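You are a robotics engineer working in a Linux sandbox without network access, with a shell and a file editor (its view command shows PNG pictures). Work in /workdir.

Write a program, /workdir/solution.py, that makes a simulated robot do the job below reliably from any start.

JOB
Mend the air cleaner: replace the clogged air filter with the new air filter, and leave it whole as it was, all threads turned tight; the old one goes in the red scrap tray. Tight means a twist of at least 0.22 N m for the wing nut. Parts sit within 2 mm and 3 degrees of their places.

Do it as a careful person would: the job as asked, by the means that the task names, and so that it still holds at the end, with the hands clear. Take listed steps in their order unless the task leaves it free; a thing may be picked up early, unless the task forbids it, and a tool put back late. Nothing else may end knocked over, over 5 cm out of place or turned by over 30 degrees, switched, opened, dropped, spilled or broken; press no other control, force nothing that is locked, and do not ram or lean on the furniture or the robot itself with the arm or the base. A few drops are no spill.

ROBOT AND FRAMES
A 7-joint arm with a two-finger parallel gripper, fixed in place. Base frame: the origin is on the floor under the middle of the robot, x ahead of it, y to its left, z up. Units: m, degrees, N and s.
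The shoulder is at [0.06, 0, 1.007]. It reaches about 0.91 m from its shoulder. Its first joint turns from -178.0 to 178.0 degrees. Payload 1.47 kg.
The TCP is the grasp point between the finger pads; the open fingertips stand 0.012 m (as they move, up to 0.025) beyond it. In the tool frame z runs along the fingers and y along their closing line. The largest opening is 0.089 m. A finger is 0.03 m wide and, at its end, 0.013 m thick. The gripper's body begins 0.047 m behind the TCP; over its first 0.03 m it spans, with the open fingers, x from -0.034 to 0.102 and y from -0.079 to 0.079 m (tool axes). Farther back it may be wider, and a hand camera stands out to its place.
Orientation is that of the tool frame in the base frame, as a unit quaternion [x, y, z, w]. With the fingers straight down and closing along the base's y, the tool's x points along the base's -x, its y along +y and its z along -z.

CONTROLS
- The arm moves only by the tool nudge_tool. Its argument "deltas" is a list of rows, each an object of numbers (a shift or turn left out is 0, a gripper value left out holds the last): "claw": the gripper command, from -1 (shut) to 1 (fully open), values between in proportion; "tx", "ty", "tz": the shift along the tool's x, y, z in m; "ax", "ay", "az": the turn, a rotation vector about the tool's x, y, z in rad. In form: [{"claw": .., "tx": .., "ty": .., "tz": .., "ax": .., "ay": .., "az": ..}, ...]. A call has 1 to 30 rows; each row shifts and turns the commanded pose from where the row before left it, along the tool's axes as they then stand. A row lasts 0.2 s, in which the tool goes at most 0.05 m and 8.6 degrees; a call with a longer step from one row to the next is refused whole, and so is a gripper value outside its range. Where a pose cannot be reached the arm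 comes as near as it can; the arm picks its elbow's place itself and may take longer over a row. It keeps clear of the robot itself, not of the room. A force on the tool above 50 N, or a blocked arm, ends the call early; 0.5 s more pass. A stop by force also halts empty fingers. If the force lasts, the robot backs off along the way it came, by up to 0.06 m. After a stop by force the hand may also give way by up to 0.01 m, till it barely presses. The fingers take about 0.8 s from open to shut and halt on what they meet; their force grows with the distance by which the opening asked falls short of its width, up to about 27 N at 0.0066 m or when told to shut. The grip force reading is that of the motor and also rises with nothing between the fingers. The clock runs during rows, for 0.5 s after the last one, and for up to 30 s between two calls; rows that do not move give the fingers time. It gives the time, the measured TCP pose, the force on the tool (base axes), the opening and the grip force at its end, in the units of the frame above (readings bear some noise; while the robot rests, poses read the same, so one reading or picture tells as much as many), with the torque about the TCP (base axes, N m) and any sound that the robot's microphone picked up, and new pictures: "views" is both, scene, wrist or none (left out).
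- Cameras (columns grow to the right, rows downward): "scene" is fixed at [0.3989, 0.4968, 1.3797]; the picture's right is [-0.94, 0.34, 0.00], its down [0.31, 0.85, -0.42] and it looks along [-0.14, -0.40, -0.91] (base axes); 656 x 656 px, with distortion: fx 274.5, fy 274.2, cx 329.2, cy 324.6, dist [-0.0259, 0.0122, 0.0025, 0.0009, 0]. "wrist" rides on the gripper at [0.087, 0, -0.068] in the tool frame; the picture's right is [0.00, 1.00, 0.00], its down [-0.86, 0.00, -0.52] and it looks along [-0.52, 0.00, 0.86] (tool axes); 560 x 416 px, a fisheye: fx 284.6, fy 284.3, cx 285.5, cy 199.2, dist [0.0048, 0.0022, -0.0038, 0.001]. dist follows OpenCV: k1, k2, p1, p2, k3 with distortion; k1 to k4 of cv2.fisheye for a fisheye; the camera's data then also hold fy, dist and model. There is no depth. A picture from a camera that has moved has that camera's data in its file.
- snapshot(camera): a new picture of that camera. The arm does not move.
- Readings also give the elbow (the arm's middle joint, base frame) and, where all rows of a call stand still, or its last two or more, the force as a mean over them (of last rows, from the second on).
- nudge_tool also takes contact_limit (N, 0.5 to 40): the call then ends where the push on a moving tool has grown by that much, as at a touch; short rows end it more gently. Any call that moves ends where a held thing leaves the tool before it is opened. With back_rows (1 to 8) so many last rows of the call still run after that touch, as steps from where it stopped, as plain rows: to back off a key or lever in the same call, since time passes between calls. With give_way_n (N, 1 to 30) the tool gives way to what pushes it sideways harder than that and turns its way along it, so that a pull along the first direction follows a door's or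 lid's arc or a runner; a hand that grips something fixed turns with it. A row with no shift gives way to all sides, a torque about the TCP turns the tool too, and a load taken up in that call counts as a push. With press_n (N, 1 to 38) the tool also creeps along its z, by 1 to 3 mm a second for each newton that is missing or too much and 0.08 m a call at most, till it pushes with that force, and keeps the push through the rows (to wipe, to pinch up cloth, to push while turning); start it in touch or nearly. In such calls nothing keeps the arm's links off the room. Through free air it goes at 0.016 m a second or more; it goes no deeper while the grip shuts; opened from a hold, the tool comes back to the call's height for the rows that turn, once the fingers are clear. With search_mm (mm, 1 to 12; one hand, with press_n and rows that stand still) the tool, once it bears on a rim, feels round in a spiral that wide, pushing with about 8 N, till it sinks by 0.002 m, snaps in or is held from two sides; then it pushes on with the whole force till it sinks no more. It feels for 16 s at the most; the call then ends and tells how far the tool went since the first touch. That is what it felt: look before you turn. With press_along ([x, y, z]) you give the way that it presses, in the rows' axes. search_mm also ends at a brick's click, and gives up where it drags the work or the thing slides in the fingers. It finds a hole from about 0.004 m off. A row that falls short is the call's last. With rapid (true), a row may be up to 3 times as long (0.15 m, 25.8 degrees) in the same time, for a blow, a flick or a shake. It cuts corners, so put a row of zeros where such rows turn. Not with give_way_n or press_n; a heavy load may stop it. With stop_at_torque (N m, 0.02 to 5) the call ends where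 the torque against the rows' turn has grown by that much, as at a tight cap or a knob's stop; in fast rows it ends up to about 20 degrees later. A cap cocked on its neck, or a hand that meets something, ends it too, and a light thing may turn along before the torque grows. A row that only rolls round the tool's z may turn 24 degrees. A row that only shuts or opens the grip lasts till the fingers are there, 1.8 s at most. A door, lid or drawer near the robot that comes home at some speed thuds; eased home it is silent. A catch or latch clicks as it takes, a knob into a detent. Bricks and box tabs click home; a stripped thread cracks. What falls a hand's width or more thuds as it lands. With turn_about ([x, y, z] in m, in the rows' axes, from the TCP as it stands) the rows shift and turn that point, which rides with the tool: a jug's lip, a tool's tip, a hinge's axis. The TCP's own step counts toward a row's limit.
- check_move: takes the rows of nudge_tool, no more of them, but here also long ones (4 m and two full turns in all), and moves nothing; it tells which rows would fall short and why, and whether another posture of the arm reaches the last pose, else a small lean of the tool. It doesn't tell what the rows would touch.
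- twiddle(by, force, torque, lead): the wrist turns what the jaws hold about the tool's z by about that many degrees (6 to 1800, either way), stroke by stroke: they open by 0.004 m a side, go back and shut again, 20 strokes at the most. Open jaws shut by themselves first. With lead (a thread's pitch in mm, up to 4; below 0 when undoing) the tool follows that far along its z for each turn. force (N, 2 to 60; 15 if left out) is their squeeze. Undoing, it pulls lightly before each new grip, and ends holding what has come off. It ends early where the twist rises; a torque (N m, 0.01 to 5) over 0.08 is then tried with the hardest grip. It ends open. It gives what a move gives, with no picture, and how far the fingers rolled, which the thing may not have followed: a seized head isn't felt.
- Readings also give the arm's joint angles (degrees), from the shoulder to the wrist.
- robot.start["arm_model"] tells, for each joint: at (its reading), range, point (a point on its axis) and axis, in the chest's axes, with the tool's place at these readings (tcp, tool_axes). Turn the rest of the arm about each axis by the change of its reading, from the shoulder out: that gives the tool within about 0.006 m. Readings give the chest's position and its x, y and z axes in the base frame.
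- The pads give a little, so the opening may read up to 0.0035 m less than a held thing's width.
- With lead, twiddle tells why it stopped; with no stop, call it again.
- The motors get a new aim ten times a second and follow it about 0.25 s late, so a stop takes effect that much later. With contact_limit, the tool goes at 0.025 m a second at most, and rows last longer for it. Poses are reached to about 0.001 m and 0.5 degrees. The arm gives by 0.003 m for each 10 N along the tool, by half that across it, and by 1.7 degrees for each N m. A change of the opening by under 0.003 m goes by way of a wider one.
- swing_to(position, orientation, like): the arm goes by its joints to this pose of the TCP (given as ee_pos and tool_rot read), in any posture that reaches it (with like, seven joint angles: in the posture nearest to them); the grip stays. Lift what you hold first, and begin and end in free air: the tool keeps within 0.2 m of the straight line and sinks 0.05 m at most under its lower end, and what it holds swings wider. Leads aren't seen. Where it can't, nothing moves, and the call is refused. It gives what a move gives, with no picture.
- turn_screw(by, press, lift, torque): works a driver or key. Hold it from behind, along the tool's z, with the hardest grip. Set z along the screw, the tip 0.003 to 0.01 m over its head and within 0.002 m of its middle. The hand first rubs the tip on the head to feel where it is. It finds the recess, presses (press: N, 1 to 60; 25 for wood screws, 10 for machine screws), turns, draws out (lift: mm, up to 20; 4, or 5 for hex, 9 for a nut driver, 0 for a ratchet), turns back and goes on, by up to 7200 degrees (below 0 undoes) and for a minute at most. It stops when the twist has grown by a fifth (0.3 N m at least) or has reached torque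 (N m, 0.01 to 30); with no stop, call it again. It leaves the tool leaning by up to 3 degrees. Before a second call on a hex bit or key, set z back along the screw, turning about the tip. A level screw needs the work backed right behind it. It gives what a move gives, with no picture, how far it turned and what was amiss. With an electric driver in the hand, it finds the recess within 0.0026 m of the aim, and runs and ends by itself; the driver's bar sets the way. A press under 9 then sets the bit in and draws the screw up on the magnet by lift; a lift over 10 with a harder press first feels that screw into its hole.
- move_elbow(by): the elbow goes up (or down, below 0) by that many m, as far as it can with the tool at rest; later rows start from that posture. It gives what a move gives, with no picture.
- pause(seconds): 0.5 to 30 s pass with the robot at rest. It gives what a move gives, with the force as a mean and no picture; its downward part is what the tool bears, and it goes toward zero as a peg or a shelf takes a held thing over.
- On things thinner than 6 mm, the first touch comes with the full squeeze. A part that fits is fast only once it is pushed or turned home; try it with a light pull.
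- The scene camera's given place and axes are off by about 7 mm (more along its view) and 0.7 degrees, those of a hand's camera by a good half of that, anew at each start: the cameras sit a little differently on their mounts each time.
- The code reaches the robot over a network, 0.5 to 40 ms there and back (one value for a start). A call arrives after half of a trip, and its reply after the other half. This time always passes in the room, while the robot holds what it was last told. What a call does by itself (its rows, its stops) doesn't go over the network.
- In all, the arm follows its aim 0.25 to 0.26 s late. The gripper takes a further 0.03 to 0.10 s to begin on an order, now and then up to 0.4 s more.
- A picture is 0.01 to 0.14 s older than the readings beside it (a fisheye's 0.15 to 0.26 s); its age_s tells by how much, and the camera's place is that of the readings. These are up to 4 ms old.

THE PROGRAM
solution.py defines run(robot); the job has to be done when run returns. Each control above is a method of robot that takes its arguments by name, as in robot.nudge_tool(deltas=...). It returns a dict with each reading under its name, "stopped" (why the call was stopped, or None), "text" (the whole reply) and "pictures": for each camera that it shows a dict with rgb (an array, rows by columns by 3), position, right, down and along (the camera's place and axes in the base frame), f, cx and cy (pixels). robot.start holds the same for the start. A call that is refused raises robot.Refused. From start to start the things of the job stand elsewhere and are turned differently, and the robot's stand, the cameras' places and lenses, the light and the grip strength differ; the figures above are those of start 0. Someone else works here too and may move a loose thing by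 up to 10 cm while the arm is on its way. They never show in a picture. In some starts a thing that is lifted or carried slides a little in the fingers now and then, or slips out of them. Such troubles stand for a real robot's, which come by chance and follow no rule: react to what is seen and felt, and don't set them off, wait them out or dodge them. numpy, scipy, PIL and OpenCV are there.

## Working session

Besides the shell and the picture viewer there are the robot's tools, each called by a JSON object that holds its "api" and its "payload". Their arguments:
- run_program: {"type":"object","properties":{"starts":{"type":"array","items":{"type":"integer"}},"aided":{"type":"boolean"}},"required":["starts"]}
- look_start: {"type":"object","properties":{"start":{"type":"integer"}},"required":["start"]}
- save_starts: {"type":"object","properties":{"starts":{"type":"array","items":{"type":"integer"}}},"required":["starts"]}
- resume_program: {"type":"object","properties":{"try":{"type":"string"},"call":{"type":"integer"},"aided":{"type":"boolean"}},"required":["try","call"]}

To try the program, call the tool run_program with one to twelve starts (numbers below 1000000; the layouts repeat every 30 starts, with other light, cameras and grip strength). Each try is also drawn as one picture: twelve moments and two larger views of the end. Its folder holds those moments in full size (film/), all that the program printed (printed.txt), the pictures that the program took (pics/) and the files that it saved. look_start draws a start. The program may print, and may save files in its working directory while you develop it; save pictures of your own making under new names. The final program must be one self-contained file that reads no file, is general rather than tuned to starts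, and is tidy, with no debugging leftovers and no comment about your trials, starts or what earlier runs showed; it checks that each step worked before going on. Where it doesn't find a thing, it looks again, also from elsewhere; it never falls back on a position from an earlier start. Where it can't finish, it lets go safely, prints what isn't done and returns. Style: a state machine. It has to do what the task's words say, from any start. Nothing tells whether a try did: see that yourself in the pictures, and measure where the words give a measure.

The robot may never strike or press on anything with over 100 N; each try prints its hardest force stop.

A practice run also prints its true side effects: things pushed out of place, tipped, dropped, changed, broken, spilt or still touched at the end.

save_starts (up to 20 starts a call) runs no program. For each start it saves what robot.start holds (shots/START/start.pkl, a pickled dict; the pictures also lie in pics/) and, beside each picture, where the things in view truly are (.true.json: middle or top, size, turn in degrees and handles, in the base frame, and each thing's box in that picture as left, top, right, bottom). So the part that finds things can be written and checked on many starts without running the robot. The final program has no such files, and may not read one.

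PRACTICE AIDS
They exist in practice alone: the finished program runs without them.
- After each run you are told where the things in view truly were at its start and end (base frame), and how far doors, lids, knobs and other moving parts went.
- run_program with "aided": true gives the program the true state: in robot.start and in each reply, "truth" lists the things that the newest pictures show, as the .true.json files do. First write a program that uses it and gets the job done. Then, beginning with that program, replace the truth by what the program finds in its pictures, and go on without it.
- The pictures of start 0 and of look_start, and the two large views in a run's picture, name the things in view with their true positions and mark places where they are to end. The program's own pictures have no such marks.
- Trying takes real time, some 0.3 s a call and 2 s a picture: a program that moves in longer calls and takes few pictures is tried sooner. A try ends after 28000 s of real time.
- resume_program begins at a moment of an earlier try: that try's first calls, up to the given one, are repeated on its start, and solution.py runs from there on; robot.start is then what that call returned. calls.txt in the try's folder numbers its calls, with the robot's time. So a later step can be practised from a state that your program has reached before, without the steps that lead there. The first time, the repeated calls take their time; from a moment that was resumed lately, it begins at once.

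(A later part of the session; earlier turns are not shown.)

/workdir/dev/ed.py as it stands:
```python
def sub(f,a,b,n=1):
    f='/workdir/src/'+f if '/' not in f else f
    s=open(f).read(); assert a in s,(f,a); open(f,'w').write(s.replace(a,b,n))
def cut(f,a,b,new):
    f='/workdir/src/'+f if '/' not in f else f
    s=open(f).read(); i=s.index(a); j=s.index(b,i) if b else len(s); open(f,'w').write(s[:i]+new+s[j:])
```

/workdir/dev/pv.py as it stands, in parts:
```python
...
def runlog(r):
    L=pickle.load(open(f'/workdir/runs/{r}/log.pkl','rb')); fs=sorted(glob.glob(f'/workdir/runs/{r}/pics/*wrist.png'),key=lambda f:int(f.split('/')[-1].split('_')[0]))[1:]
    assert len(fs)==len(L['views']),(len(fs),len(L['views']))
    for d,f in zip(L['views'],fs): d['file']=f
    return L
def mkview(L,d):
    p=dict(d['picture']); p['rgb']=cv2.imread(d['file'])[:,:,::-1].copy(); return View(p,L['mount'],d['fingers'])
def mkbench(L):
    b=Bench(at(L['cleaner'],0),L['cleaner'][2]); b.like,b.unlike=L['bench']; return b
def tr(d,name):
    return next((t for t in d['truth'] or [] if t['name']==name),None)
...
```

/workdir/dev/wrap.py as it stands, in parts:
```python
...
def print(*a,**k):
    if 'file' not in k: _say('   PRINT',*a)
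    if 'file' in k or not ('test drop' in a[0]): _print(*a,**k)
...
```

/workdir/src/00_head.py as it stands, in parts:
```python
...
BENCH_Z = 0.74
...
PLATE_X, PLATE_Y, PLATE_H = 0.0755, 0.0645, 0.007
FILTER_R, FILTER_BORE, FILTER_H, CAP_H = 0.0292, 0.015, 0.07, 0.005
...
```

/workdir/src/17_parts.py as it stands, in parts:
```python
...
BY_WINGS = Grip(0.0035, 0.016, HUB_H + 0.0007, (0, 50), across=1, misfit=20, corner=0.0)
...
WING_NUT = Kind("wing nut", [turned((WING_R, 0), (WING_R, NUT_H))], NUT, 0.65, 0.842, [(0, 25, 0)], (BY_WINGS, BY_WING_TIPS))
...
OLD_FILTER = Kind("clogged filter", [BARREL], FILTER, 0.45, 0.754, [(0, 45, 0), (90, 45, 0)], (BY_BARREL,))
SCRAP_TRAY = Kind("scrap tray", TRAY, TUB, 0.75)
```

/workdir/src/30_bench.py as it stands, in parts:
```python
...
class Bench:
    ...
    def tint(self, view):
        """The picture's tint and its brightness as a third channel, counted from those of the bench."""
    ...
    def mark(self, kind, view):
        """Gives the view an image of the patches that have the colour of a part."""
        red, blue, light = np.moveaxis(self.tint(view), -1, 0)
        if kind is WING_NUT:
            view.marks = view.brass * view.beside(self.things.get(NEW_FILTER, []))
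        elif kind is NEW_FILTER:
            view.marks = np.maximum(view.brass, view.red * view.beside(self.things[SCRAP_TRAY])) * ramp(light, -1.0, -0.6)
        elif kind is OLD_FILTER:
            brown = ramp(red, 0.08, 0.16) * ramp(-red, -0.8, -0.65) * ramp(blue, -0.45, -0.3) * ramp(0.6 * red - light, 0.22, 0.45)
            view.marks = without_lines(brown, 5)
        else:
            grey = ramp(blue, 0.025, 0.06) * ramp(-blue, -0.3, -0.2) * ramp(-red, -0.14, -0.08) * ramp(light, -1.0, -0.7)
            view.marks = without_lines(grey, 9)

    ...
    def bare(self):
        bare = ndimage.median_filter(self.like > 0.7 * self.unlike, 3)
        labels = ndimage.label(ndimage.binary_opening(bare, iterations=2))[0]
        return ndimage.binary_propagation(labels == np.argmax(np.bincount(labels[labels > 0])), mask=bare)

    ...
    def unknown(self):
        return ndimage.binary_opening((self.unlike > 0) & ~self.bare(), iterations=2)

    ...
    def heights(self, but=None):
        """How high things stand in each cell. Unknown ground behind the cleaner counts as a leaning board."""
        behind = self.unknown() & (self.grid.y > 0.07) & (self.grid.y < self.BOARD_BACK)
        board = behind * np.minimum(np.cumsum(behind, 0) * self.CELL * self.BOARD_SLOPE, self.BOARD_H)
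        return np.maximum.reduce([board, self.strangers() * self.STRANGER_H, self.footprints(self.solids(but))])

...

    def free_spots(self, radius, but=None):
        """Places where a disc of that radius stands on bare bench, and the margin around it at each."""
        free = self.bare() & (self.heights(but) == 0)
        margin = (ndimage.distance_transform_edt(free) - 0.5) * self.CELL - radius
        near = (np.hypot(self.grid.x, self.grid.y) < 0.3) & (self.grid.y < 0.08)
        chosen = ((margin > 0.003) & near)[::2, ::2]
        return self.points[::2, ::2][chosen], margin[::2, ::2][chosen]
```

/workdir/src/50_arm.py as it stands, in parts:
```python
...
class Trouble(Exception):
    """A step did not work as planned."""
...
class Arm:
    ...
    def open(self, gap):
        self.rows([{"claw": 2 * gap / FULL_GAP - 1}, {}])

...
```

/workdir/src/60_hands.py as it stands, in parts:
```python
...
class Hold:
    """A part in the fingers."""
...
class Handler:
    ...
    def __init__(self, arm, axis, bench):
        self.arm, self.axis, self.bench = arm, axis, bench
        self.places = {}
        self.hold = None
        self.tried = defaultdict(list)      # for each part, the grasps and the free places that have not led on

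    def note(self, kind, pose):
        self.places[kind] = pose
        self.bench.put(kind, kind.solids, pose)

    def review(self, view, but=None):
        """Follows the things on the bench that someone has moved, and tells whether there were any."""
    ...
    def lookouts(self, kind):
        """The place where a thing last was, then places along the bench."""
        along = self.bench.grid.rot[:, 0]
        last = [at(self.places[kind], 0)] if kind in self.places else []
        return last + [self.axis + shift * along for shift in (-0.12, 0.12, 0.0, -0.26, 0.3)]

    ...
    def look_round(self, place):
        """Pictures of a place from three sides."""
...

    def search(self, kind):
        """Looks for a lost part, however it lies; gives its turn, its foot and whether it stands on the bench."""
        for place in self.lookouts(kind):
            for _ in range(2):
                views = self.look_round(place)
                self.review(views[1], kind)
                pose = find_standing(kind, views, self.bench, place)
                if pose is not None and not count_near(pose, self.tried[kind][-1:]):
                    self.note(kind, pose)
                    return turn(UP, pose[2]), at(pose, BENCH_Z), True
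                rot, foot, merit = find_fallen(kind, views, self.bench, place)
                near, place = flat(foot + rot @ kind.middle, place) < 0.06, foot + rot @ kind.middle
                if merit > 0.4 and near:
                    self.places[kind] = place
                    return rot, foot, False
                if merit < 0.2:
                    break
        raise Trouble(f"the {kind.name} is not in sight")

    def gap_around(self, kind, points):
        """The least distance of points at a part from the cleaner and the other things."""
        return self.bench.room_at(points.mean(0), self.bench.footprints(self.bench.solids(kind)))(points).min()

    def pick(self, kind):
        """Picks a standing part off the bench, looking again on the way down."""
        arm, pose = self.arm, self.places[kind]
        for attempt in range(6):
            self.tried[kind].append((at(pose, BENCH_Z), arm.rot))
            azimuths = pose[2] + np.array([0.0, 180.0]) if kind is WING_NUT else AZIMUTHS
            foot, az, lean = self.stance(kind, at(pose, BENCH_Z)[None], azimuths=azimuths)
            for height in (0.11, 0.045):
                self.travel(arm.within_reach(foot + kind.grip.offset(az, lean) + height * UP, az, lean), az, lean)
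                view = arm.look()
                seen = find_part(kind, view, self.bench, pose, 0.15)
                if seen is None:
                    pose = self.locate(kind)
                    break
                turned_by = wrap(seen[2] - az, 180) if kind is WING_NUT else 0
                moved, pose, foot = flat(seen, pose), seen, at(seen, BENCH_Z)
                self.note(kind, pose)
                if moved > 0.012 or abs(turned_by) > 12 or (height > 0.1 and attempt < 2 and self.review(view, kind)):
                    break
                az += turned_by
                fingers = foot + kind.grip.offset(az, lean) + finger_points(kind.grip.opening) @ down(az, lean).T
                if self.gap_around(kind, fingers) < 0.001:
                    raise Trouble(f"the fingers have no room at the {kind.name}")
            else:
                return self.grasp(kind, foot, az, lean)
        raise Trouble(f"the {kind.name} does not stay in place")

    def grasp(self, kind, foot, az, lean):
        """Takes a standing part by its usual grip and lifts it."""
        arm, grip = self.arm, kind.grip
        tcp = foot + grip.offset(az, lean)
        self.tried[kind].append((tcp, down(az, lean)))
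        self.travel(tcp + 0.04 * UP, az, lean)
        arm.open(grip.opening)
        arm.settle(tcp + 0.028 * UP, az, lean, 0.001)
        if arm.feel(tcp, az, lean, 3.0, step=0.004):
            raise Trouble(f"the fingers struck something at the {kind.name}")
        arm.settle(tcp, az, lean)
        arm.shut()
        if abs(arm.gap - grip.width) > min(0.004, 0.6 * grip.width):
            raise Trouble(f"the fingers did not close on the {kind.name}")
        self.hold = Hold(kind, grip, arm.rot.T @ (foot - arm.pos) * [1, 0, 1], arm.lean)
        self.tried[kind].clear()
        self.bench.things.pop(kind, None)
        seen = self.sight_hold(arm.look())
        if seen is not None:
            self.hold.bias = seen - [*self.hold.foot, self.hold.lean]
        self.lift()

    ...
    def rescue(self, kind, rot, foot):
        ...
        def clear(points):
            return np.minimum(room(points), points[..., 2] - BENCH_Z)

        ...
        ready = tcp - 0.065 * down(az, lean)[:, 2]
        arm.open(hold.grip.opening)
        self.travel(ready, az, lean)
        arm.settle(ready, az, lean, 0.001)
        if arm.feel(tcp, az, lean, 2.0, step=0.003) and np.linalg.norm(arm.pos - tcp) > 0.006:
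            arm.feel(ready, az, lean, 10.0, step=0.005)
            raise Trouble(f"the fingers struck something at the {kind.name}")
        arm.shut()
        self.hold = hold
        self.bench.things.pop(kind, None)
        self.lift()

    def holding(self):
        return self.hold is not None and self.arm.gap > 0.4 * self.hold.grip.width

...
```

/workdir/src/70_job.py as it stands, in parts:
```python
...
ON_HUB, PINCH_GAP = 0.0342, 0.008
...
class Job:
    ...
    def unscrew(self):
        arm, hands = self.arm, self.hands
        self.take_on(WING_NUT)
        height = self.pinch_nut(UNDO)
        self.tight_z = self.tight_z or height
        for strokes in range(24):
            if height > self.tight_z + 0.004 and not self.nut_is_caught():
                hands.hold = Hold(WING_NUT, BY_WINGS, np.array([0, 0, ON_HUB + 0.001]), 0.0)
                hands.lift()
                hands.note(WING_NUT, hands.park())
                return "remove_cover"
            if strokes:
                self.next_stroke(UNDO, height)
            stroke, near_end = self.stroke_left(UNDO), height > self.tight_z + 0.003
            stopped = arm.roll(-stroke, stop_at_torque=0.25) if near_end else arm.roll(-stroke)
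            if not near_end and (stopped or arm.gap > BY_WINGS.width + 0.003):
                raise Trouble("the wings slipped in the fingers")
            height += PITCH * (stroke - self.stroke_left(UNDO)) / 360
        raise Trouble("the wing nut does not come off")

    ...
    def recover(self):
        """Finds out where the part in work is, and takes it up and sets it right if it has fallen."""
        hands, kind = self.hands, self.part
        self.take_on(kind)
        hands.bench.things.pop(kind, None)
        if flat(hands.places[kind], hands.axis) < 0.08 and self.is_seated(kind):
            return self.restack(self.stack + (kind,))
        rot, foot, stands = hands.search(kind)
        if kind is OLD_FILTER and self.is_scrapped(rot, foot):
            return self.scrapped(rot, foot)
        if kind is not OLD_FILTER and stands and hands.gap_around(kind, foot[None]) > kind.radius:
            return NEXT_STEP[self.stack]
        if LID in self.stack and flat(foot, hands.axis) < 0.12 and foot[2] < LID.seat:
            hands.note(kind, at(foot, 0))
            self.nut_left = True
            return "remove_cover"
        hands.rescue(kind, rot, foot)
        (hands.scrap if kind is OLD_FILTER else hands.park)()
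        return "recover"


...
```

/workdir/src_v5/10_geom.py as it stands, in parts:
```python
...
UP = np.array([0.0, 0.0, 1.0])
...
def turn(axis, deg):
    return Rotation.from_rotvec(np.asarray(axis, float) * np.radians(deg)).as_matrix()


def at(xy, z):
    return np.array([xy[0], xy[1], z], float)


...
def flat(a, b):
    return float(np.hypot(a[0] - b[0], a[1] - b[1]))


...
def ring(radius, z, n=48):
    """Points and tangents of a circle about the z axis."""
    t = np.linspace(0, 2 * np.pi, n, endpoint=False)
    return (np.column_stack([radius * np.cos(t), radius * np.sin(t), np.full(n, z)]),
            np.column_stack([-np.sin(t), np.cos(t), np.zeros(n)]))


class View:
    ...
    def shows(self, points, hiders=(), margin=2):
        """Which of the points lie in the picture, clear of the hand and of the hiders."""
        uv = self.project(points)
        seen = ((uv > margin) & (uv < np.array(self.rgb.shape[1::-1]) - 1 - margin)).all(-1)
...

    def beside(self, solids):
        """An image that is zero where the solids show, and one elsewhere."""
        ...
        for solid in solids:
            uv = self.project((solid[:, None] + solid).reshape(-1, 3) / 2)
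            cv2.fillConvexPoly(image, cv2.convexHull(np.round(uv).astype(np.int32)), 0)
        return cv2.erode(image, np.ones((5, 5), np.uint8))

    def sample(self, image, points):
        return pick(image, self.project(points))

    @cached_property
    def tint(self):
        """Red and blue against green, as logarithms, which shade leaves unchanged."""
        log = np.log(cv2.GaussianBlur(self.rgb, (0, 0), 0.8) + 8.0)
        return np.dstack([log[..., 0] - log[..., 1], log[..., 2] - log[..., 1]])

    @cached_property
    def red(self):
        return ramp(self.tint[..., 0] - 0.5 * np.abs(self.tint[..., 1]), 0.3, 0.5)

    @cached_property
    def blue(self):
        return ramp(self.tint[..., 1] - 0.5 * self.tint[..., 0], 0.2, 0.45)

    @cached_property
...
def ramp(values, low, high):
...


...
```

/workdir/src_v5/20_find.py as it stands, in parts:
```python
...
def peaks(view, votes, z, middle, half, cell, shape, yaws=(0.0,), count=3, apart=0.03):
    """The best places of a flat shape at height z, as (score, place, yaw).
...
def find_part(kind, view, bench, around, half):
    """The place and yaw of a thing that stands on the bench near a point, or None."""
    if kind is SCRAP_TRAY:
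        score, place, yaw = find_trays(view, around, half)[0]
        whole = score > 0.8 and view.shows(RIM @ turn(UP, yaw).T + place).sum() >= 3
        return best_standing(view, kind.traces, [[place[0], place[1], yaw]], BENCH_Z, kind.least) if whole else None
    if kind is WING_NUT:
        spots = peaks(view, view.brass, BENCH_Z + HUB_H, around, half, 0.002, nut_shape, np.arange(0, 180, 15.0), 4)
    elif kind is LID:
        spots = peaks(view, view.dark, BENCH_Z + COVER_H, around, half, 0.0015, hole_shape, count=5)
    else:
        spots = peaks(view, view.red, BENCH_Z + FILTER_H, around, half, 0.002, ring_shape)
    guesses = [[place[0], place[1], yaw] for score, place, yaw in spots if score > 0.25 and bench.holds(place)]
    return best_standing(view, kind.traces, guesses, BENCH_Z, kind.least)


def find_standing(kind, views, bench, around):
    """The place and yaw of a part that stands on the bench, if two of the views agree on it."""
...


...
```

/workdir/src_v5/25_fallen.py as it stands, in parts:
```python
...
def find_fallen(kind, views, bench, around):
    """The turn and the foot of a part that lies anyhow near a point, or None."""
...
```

View /tmp/m.png

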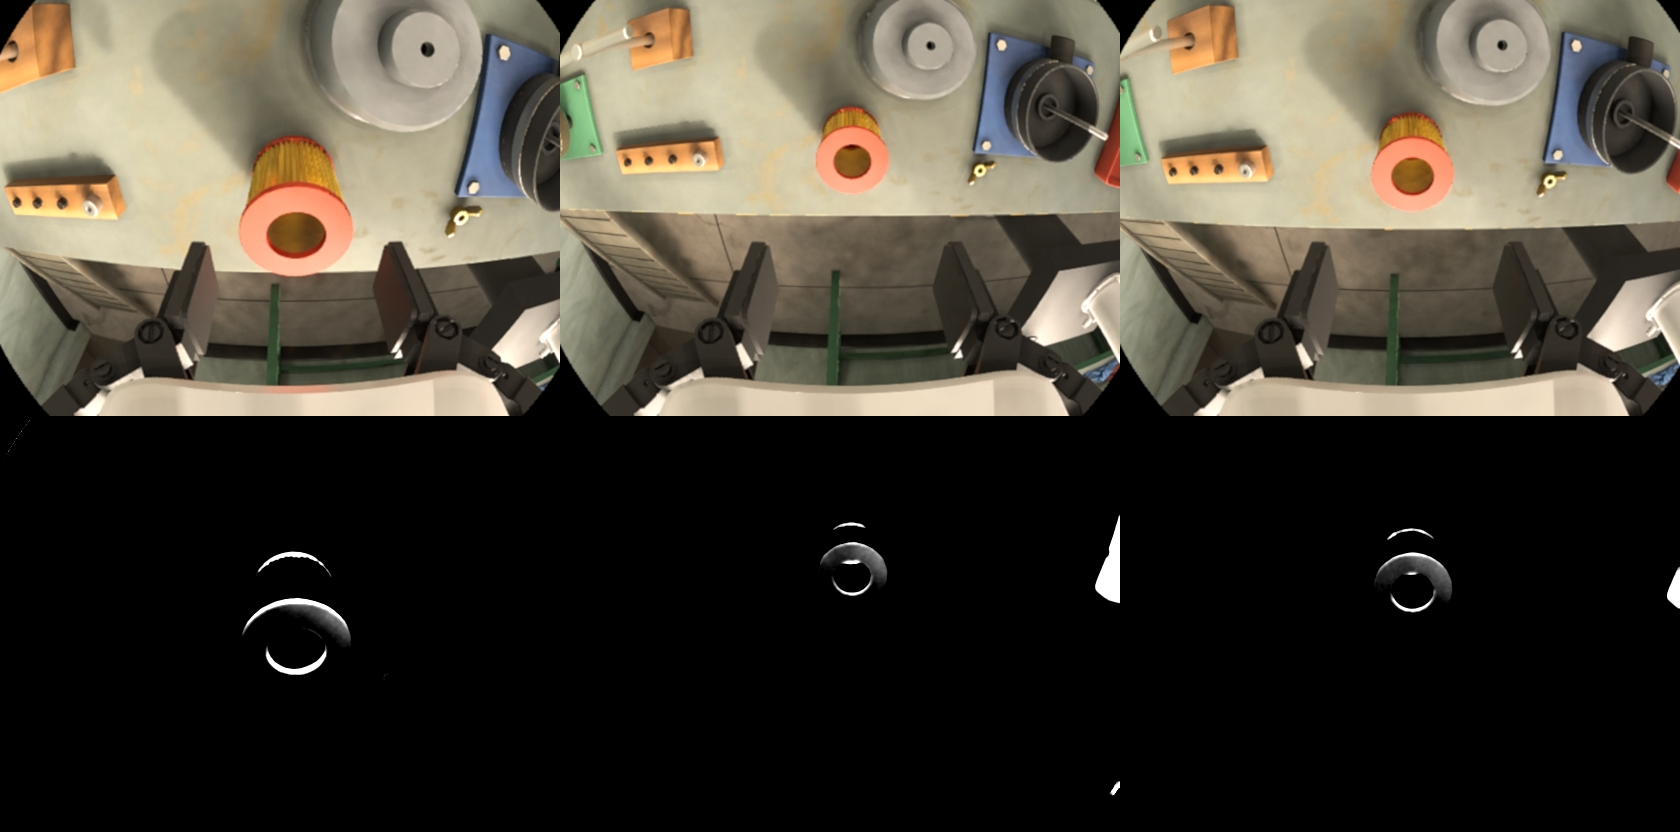

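```bash
cd /workdir; cat > /tmp/e7.py <<'E'
exec(open('/workdir/dev/ed.py').read())
H='60_hands.py'; J='70_job.py'
sub('10_geom.py','''    @cached_property
    def blue(self):''','''    @cached_property
    def pink(self):
        """Red, also where strong light has washed it out."""
        return ramp(self.tint[..., 0] - 0.5 * np.abs(self.tint[..., 1]) + 0.2 * ramp(self.rgb[..., 0], 215, 245), 0.3, 0.5)

    @cached_property
    def blue(self):''')
sub('20_find.py',"peaks(view, view.red, BENCH_Z + FILTER_H","peaks(view, view.pink, BENCH_Z + FILTER_H")
sub('30_bench.py',"view.red * view.beside(self.things[SCRAP_TRAY])","view.pink * view.beside(self.things[SCRAP_TRAY])")
sub('30_bench.py','''    def free_spots(''','''    def front(self):
        """How far the bench reaches out in front of the cleaner; the floor beyond it can be of a like colour."""
        rows = self.grid.y[:, 0]
        beyond = (rows < -PLATE_Y) & (self.unknown()[:, abs(self.grid.x[0]) < 0.2].mean(1) > 0.35)
        return -rows[beyond].max(initial=rows[0])

    def free_spots(''')
sub('30_bench.py',"free = self.bare() & (self.heights(but) == 0)","free = self.bare() & (self.heights(but) == 0) & (self.grid.y > -self.front())")
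sub(H,"        self.tried = defaultdict(list)","        self.balked = set()                 # the parts that could not be picked as they stand\n        self.tried = defaultdict(list)")
sub(H,"""        for attempt in range(6):
            self.tried[kind].append((at(pose, BENCH_Z), arm.rot))
""","""        self.balked.add(kind)
        for attempt in range(6):
""")
sub(H,"        self.tried[kind].clear()\n        self.bench.things.pop(kind, None)\n","        self.tried[kind].clear()\n")
sub(H,"        self.hold = Hold(kind, grip, arm.rot.T @ (foot - arm.pos) * [1, 0, 1], arm.lean)\n","        self.take(Hold(kind, grip, arm.rot.T @ (foot - arm.pos) * [1, 0, 1], arm.lean))\n")
sub(H,"        self.hold = hold\n        self.bench.things.pop(kind, None)\n","        self.take(hold)\n")
sub(H,"    def holding(self):",'''    def take(self, hold):
        self.hold = hold
        self.bench.things.pop(hold.kind, None)
        self.balked.discard(hold.kind)

    def holding(self):''')
cut(H,"    def search(","    def gap_around(",'''    def search(self, kind):
        """Looks for a lost part, however it lies; gives its turn, its foot and whether it stands ready to be picked."""
        for place in self.lookouts(kind):
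            for _ in range(2):
                views = self.look_round(place)
                self.review(views[1], kind)
                pose = None if kind is OLD_FILTER else find_standing(kind, views, self.bench, place)
                if pose is not None and kind not in self.balked and self.gap_around(kind, at(pose, BENCH_Z)[None]) > kind.radius:
                    self.note(kind, pose)
                    return turn(UP, pose[2]), at(pose, BENCH_Z), True
                rot, foot, merit = find_fallen(kind, views, self.bench, place)
                if merit <= 0.4 and pose is not None:
                    rot, foot, merit = turn(UP, pose[2]), at(pose, BENCH_Z), 1.0
                near, place = flat(foot + rot @ kind.middle, place) < 0.06, foot + rot @ kind.middle
                if merit > 0.4 and near:
                    self.places[kind] = place
                    return rot, foot, False
                if merit < 0.2:
                    break
        raise Trouble(f"the {kind.name} is not in sight")

''')
sub(J,"        if kind is not OLD_FILTER and stands and hands.gap_around(kind, foot[None]) > kind.radius:","        if ready:")
sub(J,"rot, foot, stands = hands.search(kind)","rot, foot, ready = hands.search(kind)")
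sub(J,"hands.hold = Hold(WING_NUT, BY_WINGS, np.array([0, 0, ON_HUB + 0.001]), 0.0)","hands.take(Hold(WING_NUT, BY_WINGS, np.array([0, 0, ON_HUB + 0.001]), 0.0))")
E
python3 /tmp/e7.py; bash dev/mk.sh
for f in $(grep -l "scrap_old: \(a part\|the clogged filter is not in\)" runs/0[2-4]*/log.txt); do echo -n "${f:5:12} "; grep -A400 -m1 "PRINT scrap_old" $f | grep -E "FOUND clog|find_standing|fit_filter|scrap_old/" | head -1 | cut -c1-90; done
cat > /tmp/t68.py <<'E'
exec(open('/tmp/t43.py').read().split("if __name__")[0])
rs=sorted(glob.glob('runs/02[235]*')+glob.glob('runs/03[679]*')+glob.glob('runs/04*'))[int(sys.argv[1])::2]
fr=[]; sc=[]; old=[]
for r in rs:
    try: L=runlog(r[5:])
    except AssertionError: continue
    b=mkbench(L); fr.append(round(b.front()*1e3)); worst=[9,9]; o=0
    for d in L['views']:
        t=tr(d,'new air filter')
        if t and t['tilt']<2 and t['centre'][2]<.778 and ('fit_filter' in d['where'] and d['where'].endswith('pick/look') or 'measure' in d['where']):
            v=mkview(L,d); p=at(t['centre'],BENCH_Z+FILTER_H)
            if v.shows(ring(.03,0)[0]+p).mean()<.9: continue
            for k,m in enumerate((v.red,v.pink)): worst[k]=min(worst[k],peaks(v,m,p[2],p,.008,.002,ring_shape,count=1)[0][0])
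        t=tr(d,'clogged air filter')
        if t and 'is_seated' in d['where'] and 'scrap_old' in d['where']:
            v=mkview(L,d); p=np.array(t['centre'])+.035*UP; o=max(o,peaks(v,v.pink,p[2],p,.008,.002,ring_shape,count=1)[0][0])
    sc.append((round(worst[0],2),round(worst[1],2),r[5:])); old.append(round(o,2))
print(Counter(fr)); print(sorted(sc)[:6]); print(sorted(s[1] for s in sc)[:8]); print(sorted(old)[-8:])
E
(python3 /tmp/t68.py 0 > /tmp/a.txt & python3 /tmp/t68.py 1 > /tmp/b.txt; wait); cat /tmp/a.txt /tmp/b.txt
```

```text
022_start62/ 162 t=285.1 scrap_old/is_seated/view_from/look 1 {'views': 'wrist'} p=[250.8 504.7 940.1] 
023_start73/    FOUND clogged filter [565 360 796] tilt 67 toward 141 merit 0.55 from axis 87
025_start73/ 174 t=304.6 scrap_old/is_seated/view_from/look 1 {'views': 'wrist'} p=[633.0 308.0 940.3] 
037_start101 303 t=675.2 scrap_old/is_seated/view_from/look 1 {'views': 'wrist'} p=[229.4 612.6 939.7] 
040_start107 254 t=537.4 scrap_old/expect_seated/is_seated/view_from/look 1 {'views': 'wrist'} p=[435.3
041_start86/ 195 t=351.4 scrap_old/expect_seated/is_seated/view_from/look 1 {'views': 'wrist'} p=[230.2
Counter({155: 39, 160: 1})
[(-0.1, -0.1, '036_start102'), (-0.1, -0.1, '037_start102'), (0.0, 0.0, '022_start60'), (0.0, 0.0, '022_start62'), (0.0, 0.0, '022_start64'), (0.0, 0.0, '022_start68')]
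[-0.1, -0.1, 0.0, 0.0, 0.0, 0.0, 0.0, 0.0]
[0, 0, 0, 0, 0, 0, 0, 0]
Counter({155: 37, 160: 3})
[(-0.03, -0.03, '039_start109'), (-0.01, -0.01, '022_start61'), (-0.01, -0.01, '025_start89'), (0.0, 0.0, '022_start63'), (0.0, 0.0, '022_start67'), (0.0, 0.0, '022_start71')]
[-0.03, -0.01, -0.01, 0.0, 0.0, 0.0, 0.0, 0.0]
[0, 0, 0, 0, 0, 0, 0, 0]
```

```bash
cd /workdir; ls; wc -l src/*; cat dev/mk.sh; cat dev/mki.sh
```

```text
dev
lay.py
pics
runs
shots
solution.py
src
src_v1
src_v2
src_v3
src_v4
src_v5
start0
   23 src/00_head.py
  198 src/10_geom.py
  123 src/15_fit.py
  100 src/17_parts.py
  114 src/20_find.py
   86 src/25_fallen.py
  123 src/30_bench.py
  208 src/50_arm.py
  482 src/60_hands.py
  361 src/70_job.py
 1818 total
#!/bin/bash
cd /workdir; cat src/*.py dev/wrap.py > solution.py; python3 -m pyflakes solution.py 2>/dev/null | grep -v "redefinition" | head; python3 -c "import ast;ast.parse(open('solution.py').read())"
#!/bin/bash
# mki.sh SEED 'DROPS dict'
cd /workdir; (cat src/*.py dev/wrap.py; echo "SEED=$1"; echo "DROPS=$2"; cat dev/inject.py) > solution.py; python3 -c "import ast;ast.parse(open('solution.py').read())"
```

```bash
cd /workdir; cat src/00_head.py src/10_geom.py src/15_fit.py src/17_parts.py
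```

```text
"""Replace the air cleaner's clogged filter with the new one and close the cleaner again."""

from collections import Counter, defaultdict
from dataclasses import dataclass
from functools import cached_property
from itertools import combinations, product

import cv2
import numpy as np
from scipy import ndimage
from scipy.spatial.transform import Rotation

BENCH_Z = 0.74
TRAY_X, TRAY_Y, TRAY_H, TRAY_FLOOR = 0.0625, 0.08, 0.032, 0.744
PLATE_X, PLATE_Y, PLATE_H = 0.0755, 0.0645, 0.007
FILTER_R, FILTER_BORE, FILTER_H, CAP_H = 0.0292, 0.015, 0.07, 0.005
COVER_R, KNOB_R, ROOF_H, COVER_H = 0.052, 0.019, 0.040, 0.055
HUB_R, HUB_H, WING_R, NUT_H = 0.0072, 0.0098, 0.0188, 0.018
STUD_TOP, PITCH = 0.848, 0.001
TIGHT = 0.38
FULL_GAP = 0.089
CARRY_Z, NUT_CARRY_Z = 0.94, 0.905
LEAN_COST = 0.00001
# ---------------------------------------------------------------- geometry

UP = np.array([0.0, 0.0, 1.0])


def wrap(deg, period=360.0):
    return (deg + period / 2) % period - period / 2


def heading(deg):
    return np.array([np.cos(np.radians(deg)), np.sin(np.radians(deg)), 0.0])


def azimuth(v):
    return float(np.degrees(np.arctan2(v[1], v[0])))


def turn(axis, deg):
    return Rotation.from_rotvec(np.asarray(axis, float) * np.radians(deg)).as_matrix()


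def at(xy, z):
    return np.array([xy[0], xy[1], z], float)


def unit(v):
    return v / np.linalg.norm(v, axis=-1, keepdims=True)


def flat(a, b):
    return float(np.hypot(a[0] - b[0], a[1] - b[1]))


def down(az, lean=0.0):
    """Fingers down, the hand's camera toward azimuth az; lean tips the fingers toward that side."""
    x = heading(az)
    return np.column_stack([x, np.cross(-UP, x), -UP]) @ turn([0, 1, 0], lean)


def tips(gap):
    """How far the fingertips stand beyond the TCP."""
    return float(np.interp(gap, [0.0, 0.04, 0.06, FULL_GAP], [0.0245, 0.024, 0.021, 0.012]))


def ring(radius, z, n=48):
    """Points and tangents of a circle about the z axis."""
    t = np.linspace(0, 2 * np.pi, n, endpoint=False)
    return (np.column_stack([radius * np.cos(t), radius * np.sin(t), np.full(n, z)]),
            np.column_stack([-np.sin(t), np.cos(t), np.zeros(n)]))


class View:
    """A picture and its camera; mount is a correction (shift, rotation vector) in the camera's axes."""

    def __init__(self, picture, mount=None, fingers=()):
        self.picture = picture
        self.rgb = np.asarray(picture["rgb"], np.float32)
        self.focal = np.array([picture["f"], picture.get("fy", picture["f"])], float)
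        self.middle = np.array([picture["cx"], picture["cy"]], float)
        self.dist = np.asarray(picture.get("dist", np.zeros(5)), float)
        self.fisheye = picture.get("model") == "fisheye"
        self.given = Rotation.from_matrix(np.column_stack([picture[k] for k in ("right", "down", "along")])).as_matrix()
        self.fingers = list(fingers)
        self.marks = None
        self.remount(np.zeros(6) if mount is None else mount)

    def remount(self, mount):
        self.origin = np.asarray(self.picture["position"], float) + self.given @ mount[:3]
        self.axes = self.given @ Rotation.from_rotvec(mount[3:]).as_matrix()

    def project(self, points):
        q = (np.asarray(points, float) - self.origin) @ self.axes
        k = self.dist
        if self.fisheye:
            r = np.hypot(q[..., 0], q[..., 1]) + 1e-12
            t = np.minimum(np.arctan2(r, q[..., 2]), 1.6)
            s = t * t
            xy = q[..., :2] * (t * (1 + s * (k[0] + s * (k[1] + s * (k[2] + s * k[3])))) / r)[..., None]
        else:
            a, b = np.moveaxis(np.clip(q[..., :2] / np.maximum(q[..., 2:], 1e-6), -3, 3), -1, 0)
            s = a * a + b * b
            g = 1 + s * (k[0] + s * (k[1] + s * k[4]))
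            xy = np.stack([a * g + 2 * k[2] * a * b + k[3] * (s + 2 * a * a),
                           b * g + k[2] * (s + 2 * b * b) + 2 * k[3] * a * b], -1)
        return xy * self.focal + self.middle

    def shows(self, points, hiders=(), margin=2):
        """Which of the points lie in the picture, clear of the hand and of the hiders."""
        uv = self.project(points)
        seen = ((uv > margin) & (uv < np.array(self.rgb.shape[1::-1]) - 1 - margin)).all(-1)
        for solid in self.fingers + list(hiders):
            seen[seen] = ~covered(self, points[seen], solid)
        return seen

    def beside(self, solids):
        """An image that is zero where the solids show, and one elsewhere."""
        image = np.ones(self.rgb.shape[:2], np.uint8)
        for solid in solids:
            uv = self.project((solid[:, None] + solid).reshape(-1, 3) / 2)
            cv2.fillConvexPoly(image, cv2.convexHull(np.round(uv).astype(np.int32)), 0)
        return cv2.erode(image, np.ones((5, 5), np.uint8))

    def sample(self, image, points):
        return pick(image, self.project(points))

    @cached_property
    def tint(self):
        """Red and blue against green, as logarithms, which shade leaves unchanged."""
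        log = np.log(cv2.GaussianBlur(self.rgb, (0, 0), 0.8) + 8.0)
        return np.dstack([log[..., 0] - log[..., 1], log[..., 2] - log[..., 1]])

    @cached_property
    def red(self):
        return ramp(self.tint[..., 0] - 0.5 * np.abs(self.tint[..., 1]), 0.3, 0.5)

    @cached_property
    def pink(self):
        """Red, also where strong light has washed it out."""
        return ramp(self.tint[..., 0] - 0.5 * np.abs(self.tint[..., 1]) + 0.2 * ramp(self.rgb[..., 0], 215, 245), 0.3, 0.5)

    @cached_property
    def blue(self):
        return ramp(self.tint[..., 1] - 0.5 * self.tint[..., 0], 0.2, 0.45)

    @cached_property
    def brass(self):
        """Yellow metal, with the small patches of glare on it."""
        yellow = ramp(-self.tint[..., 1], 0.27, 0.5) * ramp(-self.tint[..., 0], -0.55, -0.4)
        glare = ramp(self.rgb[..., 1], 190, 225)
        glare -= cv2.dilate(without_lines(glare, 15), disc(9))
        return np.maximum(yellow, glare * cv2.dilate(yellow, disc(25)))

    def blend(self, weights):
        """A mix of the channels over the brightness around."""
        around = cv2.GaussianBlur(self.rgb.mean(2), (0, 0), 6.0) + 10.0
        return cv2.GaussianBlur(self.rgb @ np.float32(weights), (0, 0), 0.6) / around

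    @cached_property
    def blueness(self):
        return self.blend([-0.6, -0.4, 1.0])

    @cached_property
    def warmth(self):
        return self.blend([0.7, 0.3, -1.0])

    @cached_property
    def redness(self):
        return self.blend([1.0, -0.8, -0.2])

    @cached_property
    def shades(self):
        """Brightness and blueness together, for edges between dull colours."""
        return np.dstack([self.blend([0.33, 0.33, 0.33]), 3 * self.blueness])

    @cached_property
    def dark(self):
        return ramp(-self.shades[..., 0], -0.75, -0.45)


def ramp(values, low, high):
    return np.clip((values - low) / (high - low), 0, 1).astype(np.float32)


def disc(width):
    return cv2.getStructuringElement(cv2.MORPH_ELLIPSE, (width, width))


def without_lines(image, width):
    return cv2.morphologyEx(image, cv2.MORPH_OPEN, disc(width))


def pick(image, uv):
    """Bilinear samples of an image at an array of pixel places; zero outside of it."""
    uv = np.asarray(uv, np.float32)
    count = uv.size // 2
    padded = np.zeros((-(-count // 1024) * 1024, 2), np.float32)
    padded[:count] = uv.reshape(-1, 2)
    out = cv2.remap(image, padded.reshape(-1, 1024, 2), None, cv2.INTER_LINEAR)
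    return out.reshape(-1, *image.shape[2:])[:count].reshape(uv.shape[:-1] + image.shape[2:])


class Grid:
    """A level grid of cells about a middle, with its columns along azimuth yaw."""

    def __init__(self, middle, half, cell, yaw=0.0):
        self.middle, self.cell, self.rot = at(middle, 0), cell, turn(UP, yaw)
        self.half = int(round(half / cell))
        steps = np.arange(-self.half, self.half + 1) * cell
        self.x, self.y = np.meshgrid(steps, steps)

    def points(self, z):
        return np.dstack([self.x, self.y, np.full_like(self.x, z)]) @ self.rot.T + self.middle

    def place(self, column, row, z):
        return self.rot @ [(column - self.half) * self.cell, (row - self.half) * self.cell, z] + self.middle

    def index(self, points):
        return ((np.asarray(points) - self.middle) @ self.rot)[..., :2] / self.cell + self.half


# ---------------------------------------------------------------- outlines

def box(x, y, z):
    return np.array([(a, b, c) for a in x for b in y for c in z], float)


def turned(*profile):
    """The corners of a round solid from its (radius, height) pairs."""
    return np.vstack([ring(radius, z)[0] for radius, z in profile])


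def hull(view, solid):
    """The corners of a convex solid that make its outline, and their places in a pinhole picture."""
    q = (solid - view.origin) @ view.axes
    xy = q[:, :2] / np.maximum(q[:, 2:], 1e-3)
    order = cv2.convexHull((xy * 1000).astype(np.float32), returnPoints=False)[:, 0]
    return solid[order], xy[order]


def covered(view, points, solid):
    q = (points - view.origin) @ view.axes
    xy = q[:, :2] / np.maximum(q[:, 2:], 1e-3)
    corners = hull(view, solid)[1]
    inward = (np.vstack([corners[1:], corners[:1]]) - corners)[:, ::-1] * [-1, 1]
    return (xy @ inward.T > (corners * inward).sum(1)).all(1)


def outline(view, solids, hiders=(), spacing=2.0):
    """Points and tangents of the outline of a group of convex solids, where no hider covers it."""
    points, tangents = [], []
    for solid in solids:
        corners = hull(view, solid)[0]
        corners = np.vstack([corners, corners[:1]])
        run = np.r_[0, np.cumsum(np.linalg.norm(np.diff(view.project(corners), axis=0), axis=1) + 1e-9)]
        stops = np.linspace(0, run[-1], int(np.clip(run[-1] / spacing, 8, 160)), endpoint=False) + 0.01
        side = np.searchsorted(run, stops) - 1
        along = corners[side + 1] - corners[side]
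        here = corners[side] + along * ((stops - run[side]) / np.diff(run)[side])[:, None]
        keep = np.ones(len(here), bool)
        for other in solids:
            keep &= other is solid or ~covered(view, here, other)
        points.append(here[keep])
        tangents.append(unit(along[keep]))
    points, tangents = np.vstack(points), np.vstack(tangents)
    keep = view.shows(points, hiders, 8)
    return points[keep], tangents[keep]


def across(view, points, tangents):
    """The pixels of outline points and the outward normals there."""
    uv = view.project(points)
    along = view.project(points + 1e-4 * tangents) - uv
    return uv, along[:, ::-1] * [1, -1] / (np.linalg.norm(along, axis=1, keepdims=True) + 1e-12)


def edge_marks(view, image, points, tangents, reach):
    """The steepest fall of the image across each outline point: pixel, outward normal, steepness.

    In an image of several channels any change counts as a fall.
    """
    uv, normal = across(view, points, tangents)
    along = normal[:, ::-1] * [-1, 1]
    steps = np.arange(-reach - 1.0, reach + 1.25, 0.5)
    line = uv[:, None] + normal[:, None] * steps[:, None]
    profile = sum(pick(image, line + side * along[:, None]) for side in (-1, 0, 1)) / 3
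    fall = profile[:, :-2] - profile[:, 2:]
    fall = np.linalg.norm(fall, axis=2) if fall.ndim == 3 else fall
    best = np.argmax((fall * (1 - 0.4 * (steps[1:-1] / (reach + 0.5)) ** 2))[:, 1:-1], 1) + 1
    before, peak, after = (fall[np.arange(len(best)), best + k] for k in (-1, 0, 1))
    shift = np.clip(0.5 * (before - after) / np.minimum(before - 2 * peak + after, -1e-6), -1, 1)
    return uv + normal * (steps[best + 1] + 0.5 * shift)[:, None], normal, np.maximum(peak, 0)


def fit(place, sights, guess, spread, reaches):
    """Fits the outlines of parts to their pictures; gives the values and the share of the outlines that agrees.

    sights are (view, part) pairs, a part being a tuple of traces; place(values, view, part) gives the part's turn and shift.
    """
    guess, spread = np.asarray(guess, float), np.asarray(spread, float)
    scaled = np.zeros(len(guess))

    def misses(scaled, marks):
        poses = [place(guess + scaled * spread, view, part) for view, part, *_ in marks]
        return np.concatenate([((view.project(local @ rot.T + shift) - uv) * normal).sum(1)
                               for (rot, shift), (view, _, local, uv, normal, *_) in zip(poses, marks)])

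    for reach in reaches:
        marks = []
        for view, part in sights:
            rot, shift = place(guess + scaled * spread, view, part)
            for trace in part:
                points, tangents = trace.seen(view, rot, shift)
                if len(points):
                    edges = edge_marks(view, getattr(view, trace.image), points, tangents, max(reach, int(2 * trace.slack)))
                    marks.append((view, part, (points - shift) @ rot, *edges, np.full(len(points), trace.slack)))
        if not marks:
            return guess, 0.0
        steepness, slack = np.hstack([mark[-2:] for mark in marks])
        miss, weight = misses(scaled, marks), np.minimum(steepness / 0.12, 1)
        slopes = np.column_stack([(misses(scaled + nudge, marks) - miss) / 1e-3 for nudge in 1e-3 * np.eye(len(guess))])
        step = np.zeros(len(guess))
        for _ in range(20):
            trusted = slopes.T * weight ** 2 / (1 + ((miss + slopes @ step) / max(reach / 4, 0.5)) ** 2)
            step = -np.linalg.solve(trusted @ slopes + np.eye(len(guess)), trusted @ miss + scaled)
        scaled += step
    agrees = (np.abs(misses(scaled, marks)) < slack) & (weight > 0.35)
    return guess + scaled * spread, float(agrees.sum() / max(len(agrees), 30 * sum(len(part) for _, part in sights)))


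@dataclass(eq=False)
class Trace:
    """The common outline of some convex solids, as it shows in one of a view's images."""

    image: str
    solids: list
    hiders: tuple = ()
    slack: float = 1.0          # by how many pixels the edge may be off

    def seen(self, view, rot, shift):
        solids, hiders = ([solid @ rot.T + shift for solid in group] for group in (self.solids, self.hiders))
        return outline(view, solids, hiders)


WING = np.array([(x, y, z) for y in (-0.00175, 0.00175)
                 for x, z in ((0.006, 0.0015), (0.0183, 0.011), (WING_R, 0.0168), (0.0136, NUT_H), (0.006, 0.0092))])
NUT_SOLIDS = [turned((HUB_R - 0.0002, 0), (HUB_R, HUB_H)), WING, WING * [-1, -1, 1]]
DOME = turned((COVER_R, 0), (COVER_R, 0.006), (0.048, 0.033), (0.0425, ROOF_H))
KNOB = turned((KNOB_R + 0.001, ROOF_H), (KNOB_R - 0.001, COVER_H))
PIPE = box((-0.016, 0.016), (0.04, 0.085), (0.005, 0.04))
HOUSING = [turned((0.055, 0.005), (0.055, 0.06), (0.046, 0.088)), turned((0.022, 0.088), (0.022, 0.121)), PIPE]
TRAY = ([box((-TRAY_X, TRAY_X), (-TRAY_Y, TRAY_Y), (0, TRAY_FLOOR - BENCH_Z))]
        + [box((x, 0.95 * x), (-TRAY_Y, TRAY_Y), (0, TRAY_H)) for x in (-TRAY_X, TRAY_X)]
        + [box((-TRAY_X, TRAY_X), (y, 0.96 * y), (0, TRAY_H)) for y in (-TRAY_Y, TRAY_Y)])
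RIM = box((-TRAY_X, TRAY_X), (-TRAY_Y, TRAY_Y), [TRAY_H])
SLAB = box((-PLATE_X, PLATE_X), (-PLATE_Y, PLATE_Y), (0, PLATE_H))
BASE = [SLAB, turned((0.054, 0), (0.054, 0.047)), PIPE, turned((0.003, 0), (0.003, STUD_TOP - BENCH_Z))]
BARREL = turned((FILTER_R, 0), (FILTER_R, FILTER_H))

PLATE = (Trace("blueness", [SLAB], HOUSING),)
TUB = (Trace("redness", [np.vstack([RIM, RIM * [0.955, 0.96, 0]])], slack=1.5),)
NUT = (Trace("warmth", NUT_SOLIDS),)
COVER = (Trace("shades", [DOME, KNOB], slack=1.7),
         Trace("shades", [turned((0.0425, ROOF_H))], [KNOB], slack=1.7),
         Trace("shades", [turned((KNOB_R - 0.001, COVER_H))], slack=1.7),
         Trace("shades", [turned((0.0035, COVER_H))], slack=1.7))
FILTER = (Trace("redness", [turned((FILTER_R, FILTER_H - CAP_H), (FILTER_R, FILTER_H))]),
          Trace("redness", [turned((FILTER_R, 0), (FILTER_R, CAP_H))], [turned((FILTER_R, CAP_H), (FILTER_R, FILTER_H))]))


@dataclass(eq=False)
class Grip:
    """A way to hold a part. Leans are those of the hand against the part's axis."""

    width: float
    opening: float
    floor: float                # from the part's foot up to the fingertips
    leans: tuple = (0, 90)
    across: int = None          # the part's axis that the fingers close along, where it is not round
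    misfit: float = 8.0         # how far the closing line may be off
    beside: float = 0.0         # from the fingers' middle to the part's axis
    corner: float = 0.009       # from the pad's middle to where a leaning pad takes the part

    def meeting(self, lean):
        """The height on the part's axis, and the point in the tool's axes, that come together."""
        sine, cosine = np.sin(np.radians(lean)), np.cos(np.radians(lean))
        aside, deeper = self.corner * np.clip(3.3 * sine, -1, 1), 0.006 * sine ** 2
        return (self.floor + (0.015 - abs(aside)) * abs(sine) + deeper * cosine,
                np.array([-aside, self.beside, tips(self.width) - deeper]))

    def offset(self, az, lean):
        """From the foot of a standing part to the TCP."""
        height, pad = self.meeting(lean)
        return height * UP - down(az, lean) @ pad


@dataclass(eq=False)
class Kind:
    """A loose thing."""

    name: str
    solids: list
    traces: tuple = ()
    least: float = 0.0          # the share of its outline that must agree with a picture
    seat: float = 0.0           # the height of its foot on the cleaner
    rests: tuple = ()           # the tilts at which it lies still, each with its play and the cost of leaving it so
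    grips: tuple = ()           # the first is the usual one

    @property
    def grip(self):
        return self.grips[0]

    @property
    def shape(self):
        return NUT_SOLIDS if self is WING_NUT else self.solids

    @cached_property
    def radius(self):
        return self.solids[0][:, 0].max()

    @cached_property
    def middle(self):
        return UP * np.vstack(self.solids)[:, 2].max() / 2

    def toll(self, upright, lean):
        """What it costs to let go of the part at one lean of the hand, if it is upright at another."""
        offs = [(abs(abs(upright - lean) - tilt), play, cost) for tilt, play, cost in self.rests]
        return LEAN_COST * lean ** 2 + min(cost + 0.0005 * off + 0.005 * max(off - play, 0) for off, play, cost in offs)


BY_WINGS = Grip(0.0035, 0.016, HUB_H + 0.0007, (0, 50), across=1, misfit=20, corner=0.0)
BY_WING_TIPS = Grip(0.0035, 0.052, 0.007, (0, 180), across=0, misfit=25)
BY_KNOB = Grip(0.037, 0.060, ROOF_H + 0.0015)
BY_RIM = tuple(Grip(0.006, 0.034, bite, leans, beside=side * 0.05, corner=-0.009)
               for side in (-1, 1) for bite, leans in ((0.006, (120, 140)), (0.013, (140, 180))))
BY_BARREL = Grip(0.0567, 0.074, 0.042, (0, 120))

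WING_NUT = Kind("wing nut", [turned((WING_R, 0), (WING_R, NUT_H))], NUT, 0.65, 0.842, [(0, 25, 0)], (BY_WINGS, BY_WING_TIPS))
LID = Kind("cover", [DOME, KNOB], COVER, 0.56, 0.787, [(0, 45, 0), (180, 20, 0.25)], (BY_KNOB, *BY_RIM))
NEW_FILTER = Kind("new filter", [BARREL], FILTER, 0.55, 0.754, [(0, 22, 0), (90, 5, 0.08)], (BY_BARREL,))
OLD_FILTER = Kind("clogged filter", [BARREL], FILTER, 0.45, 0.754, [(0, 45, 0), (90, 45, 0)], (BY_BARREL,))
SCRAP_TRAY = Kind("scrap tray", TRAY, TUB, 0.75)
```

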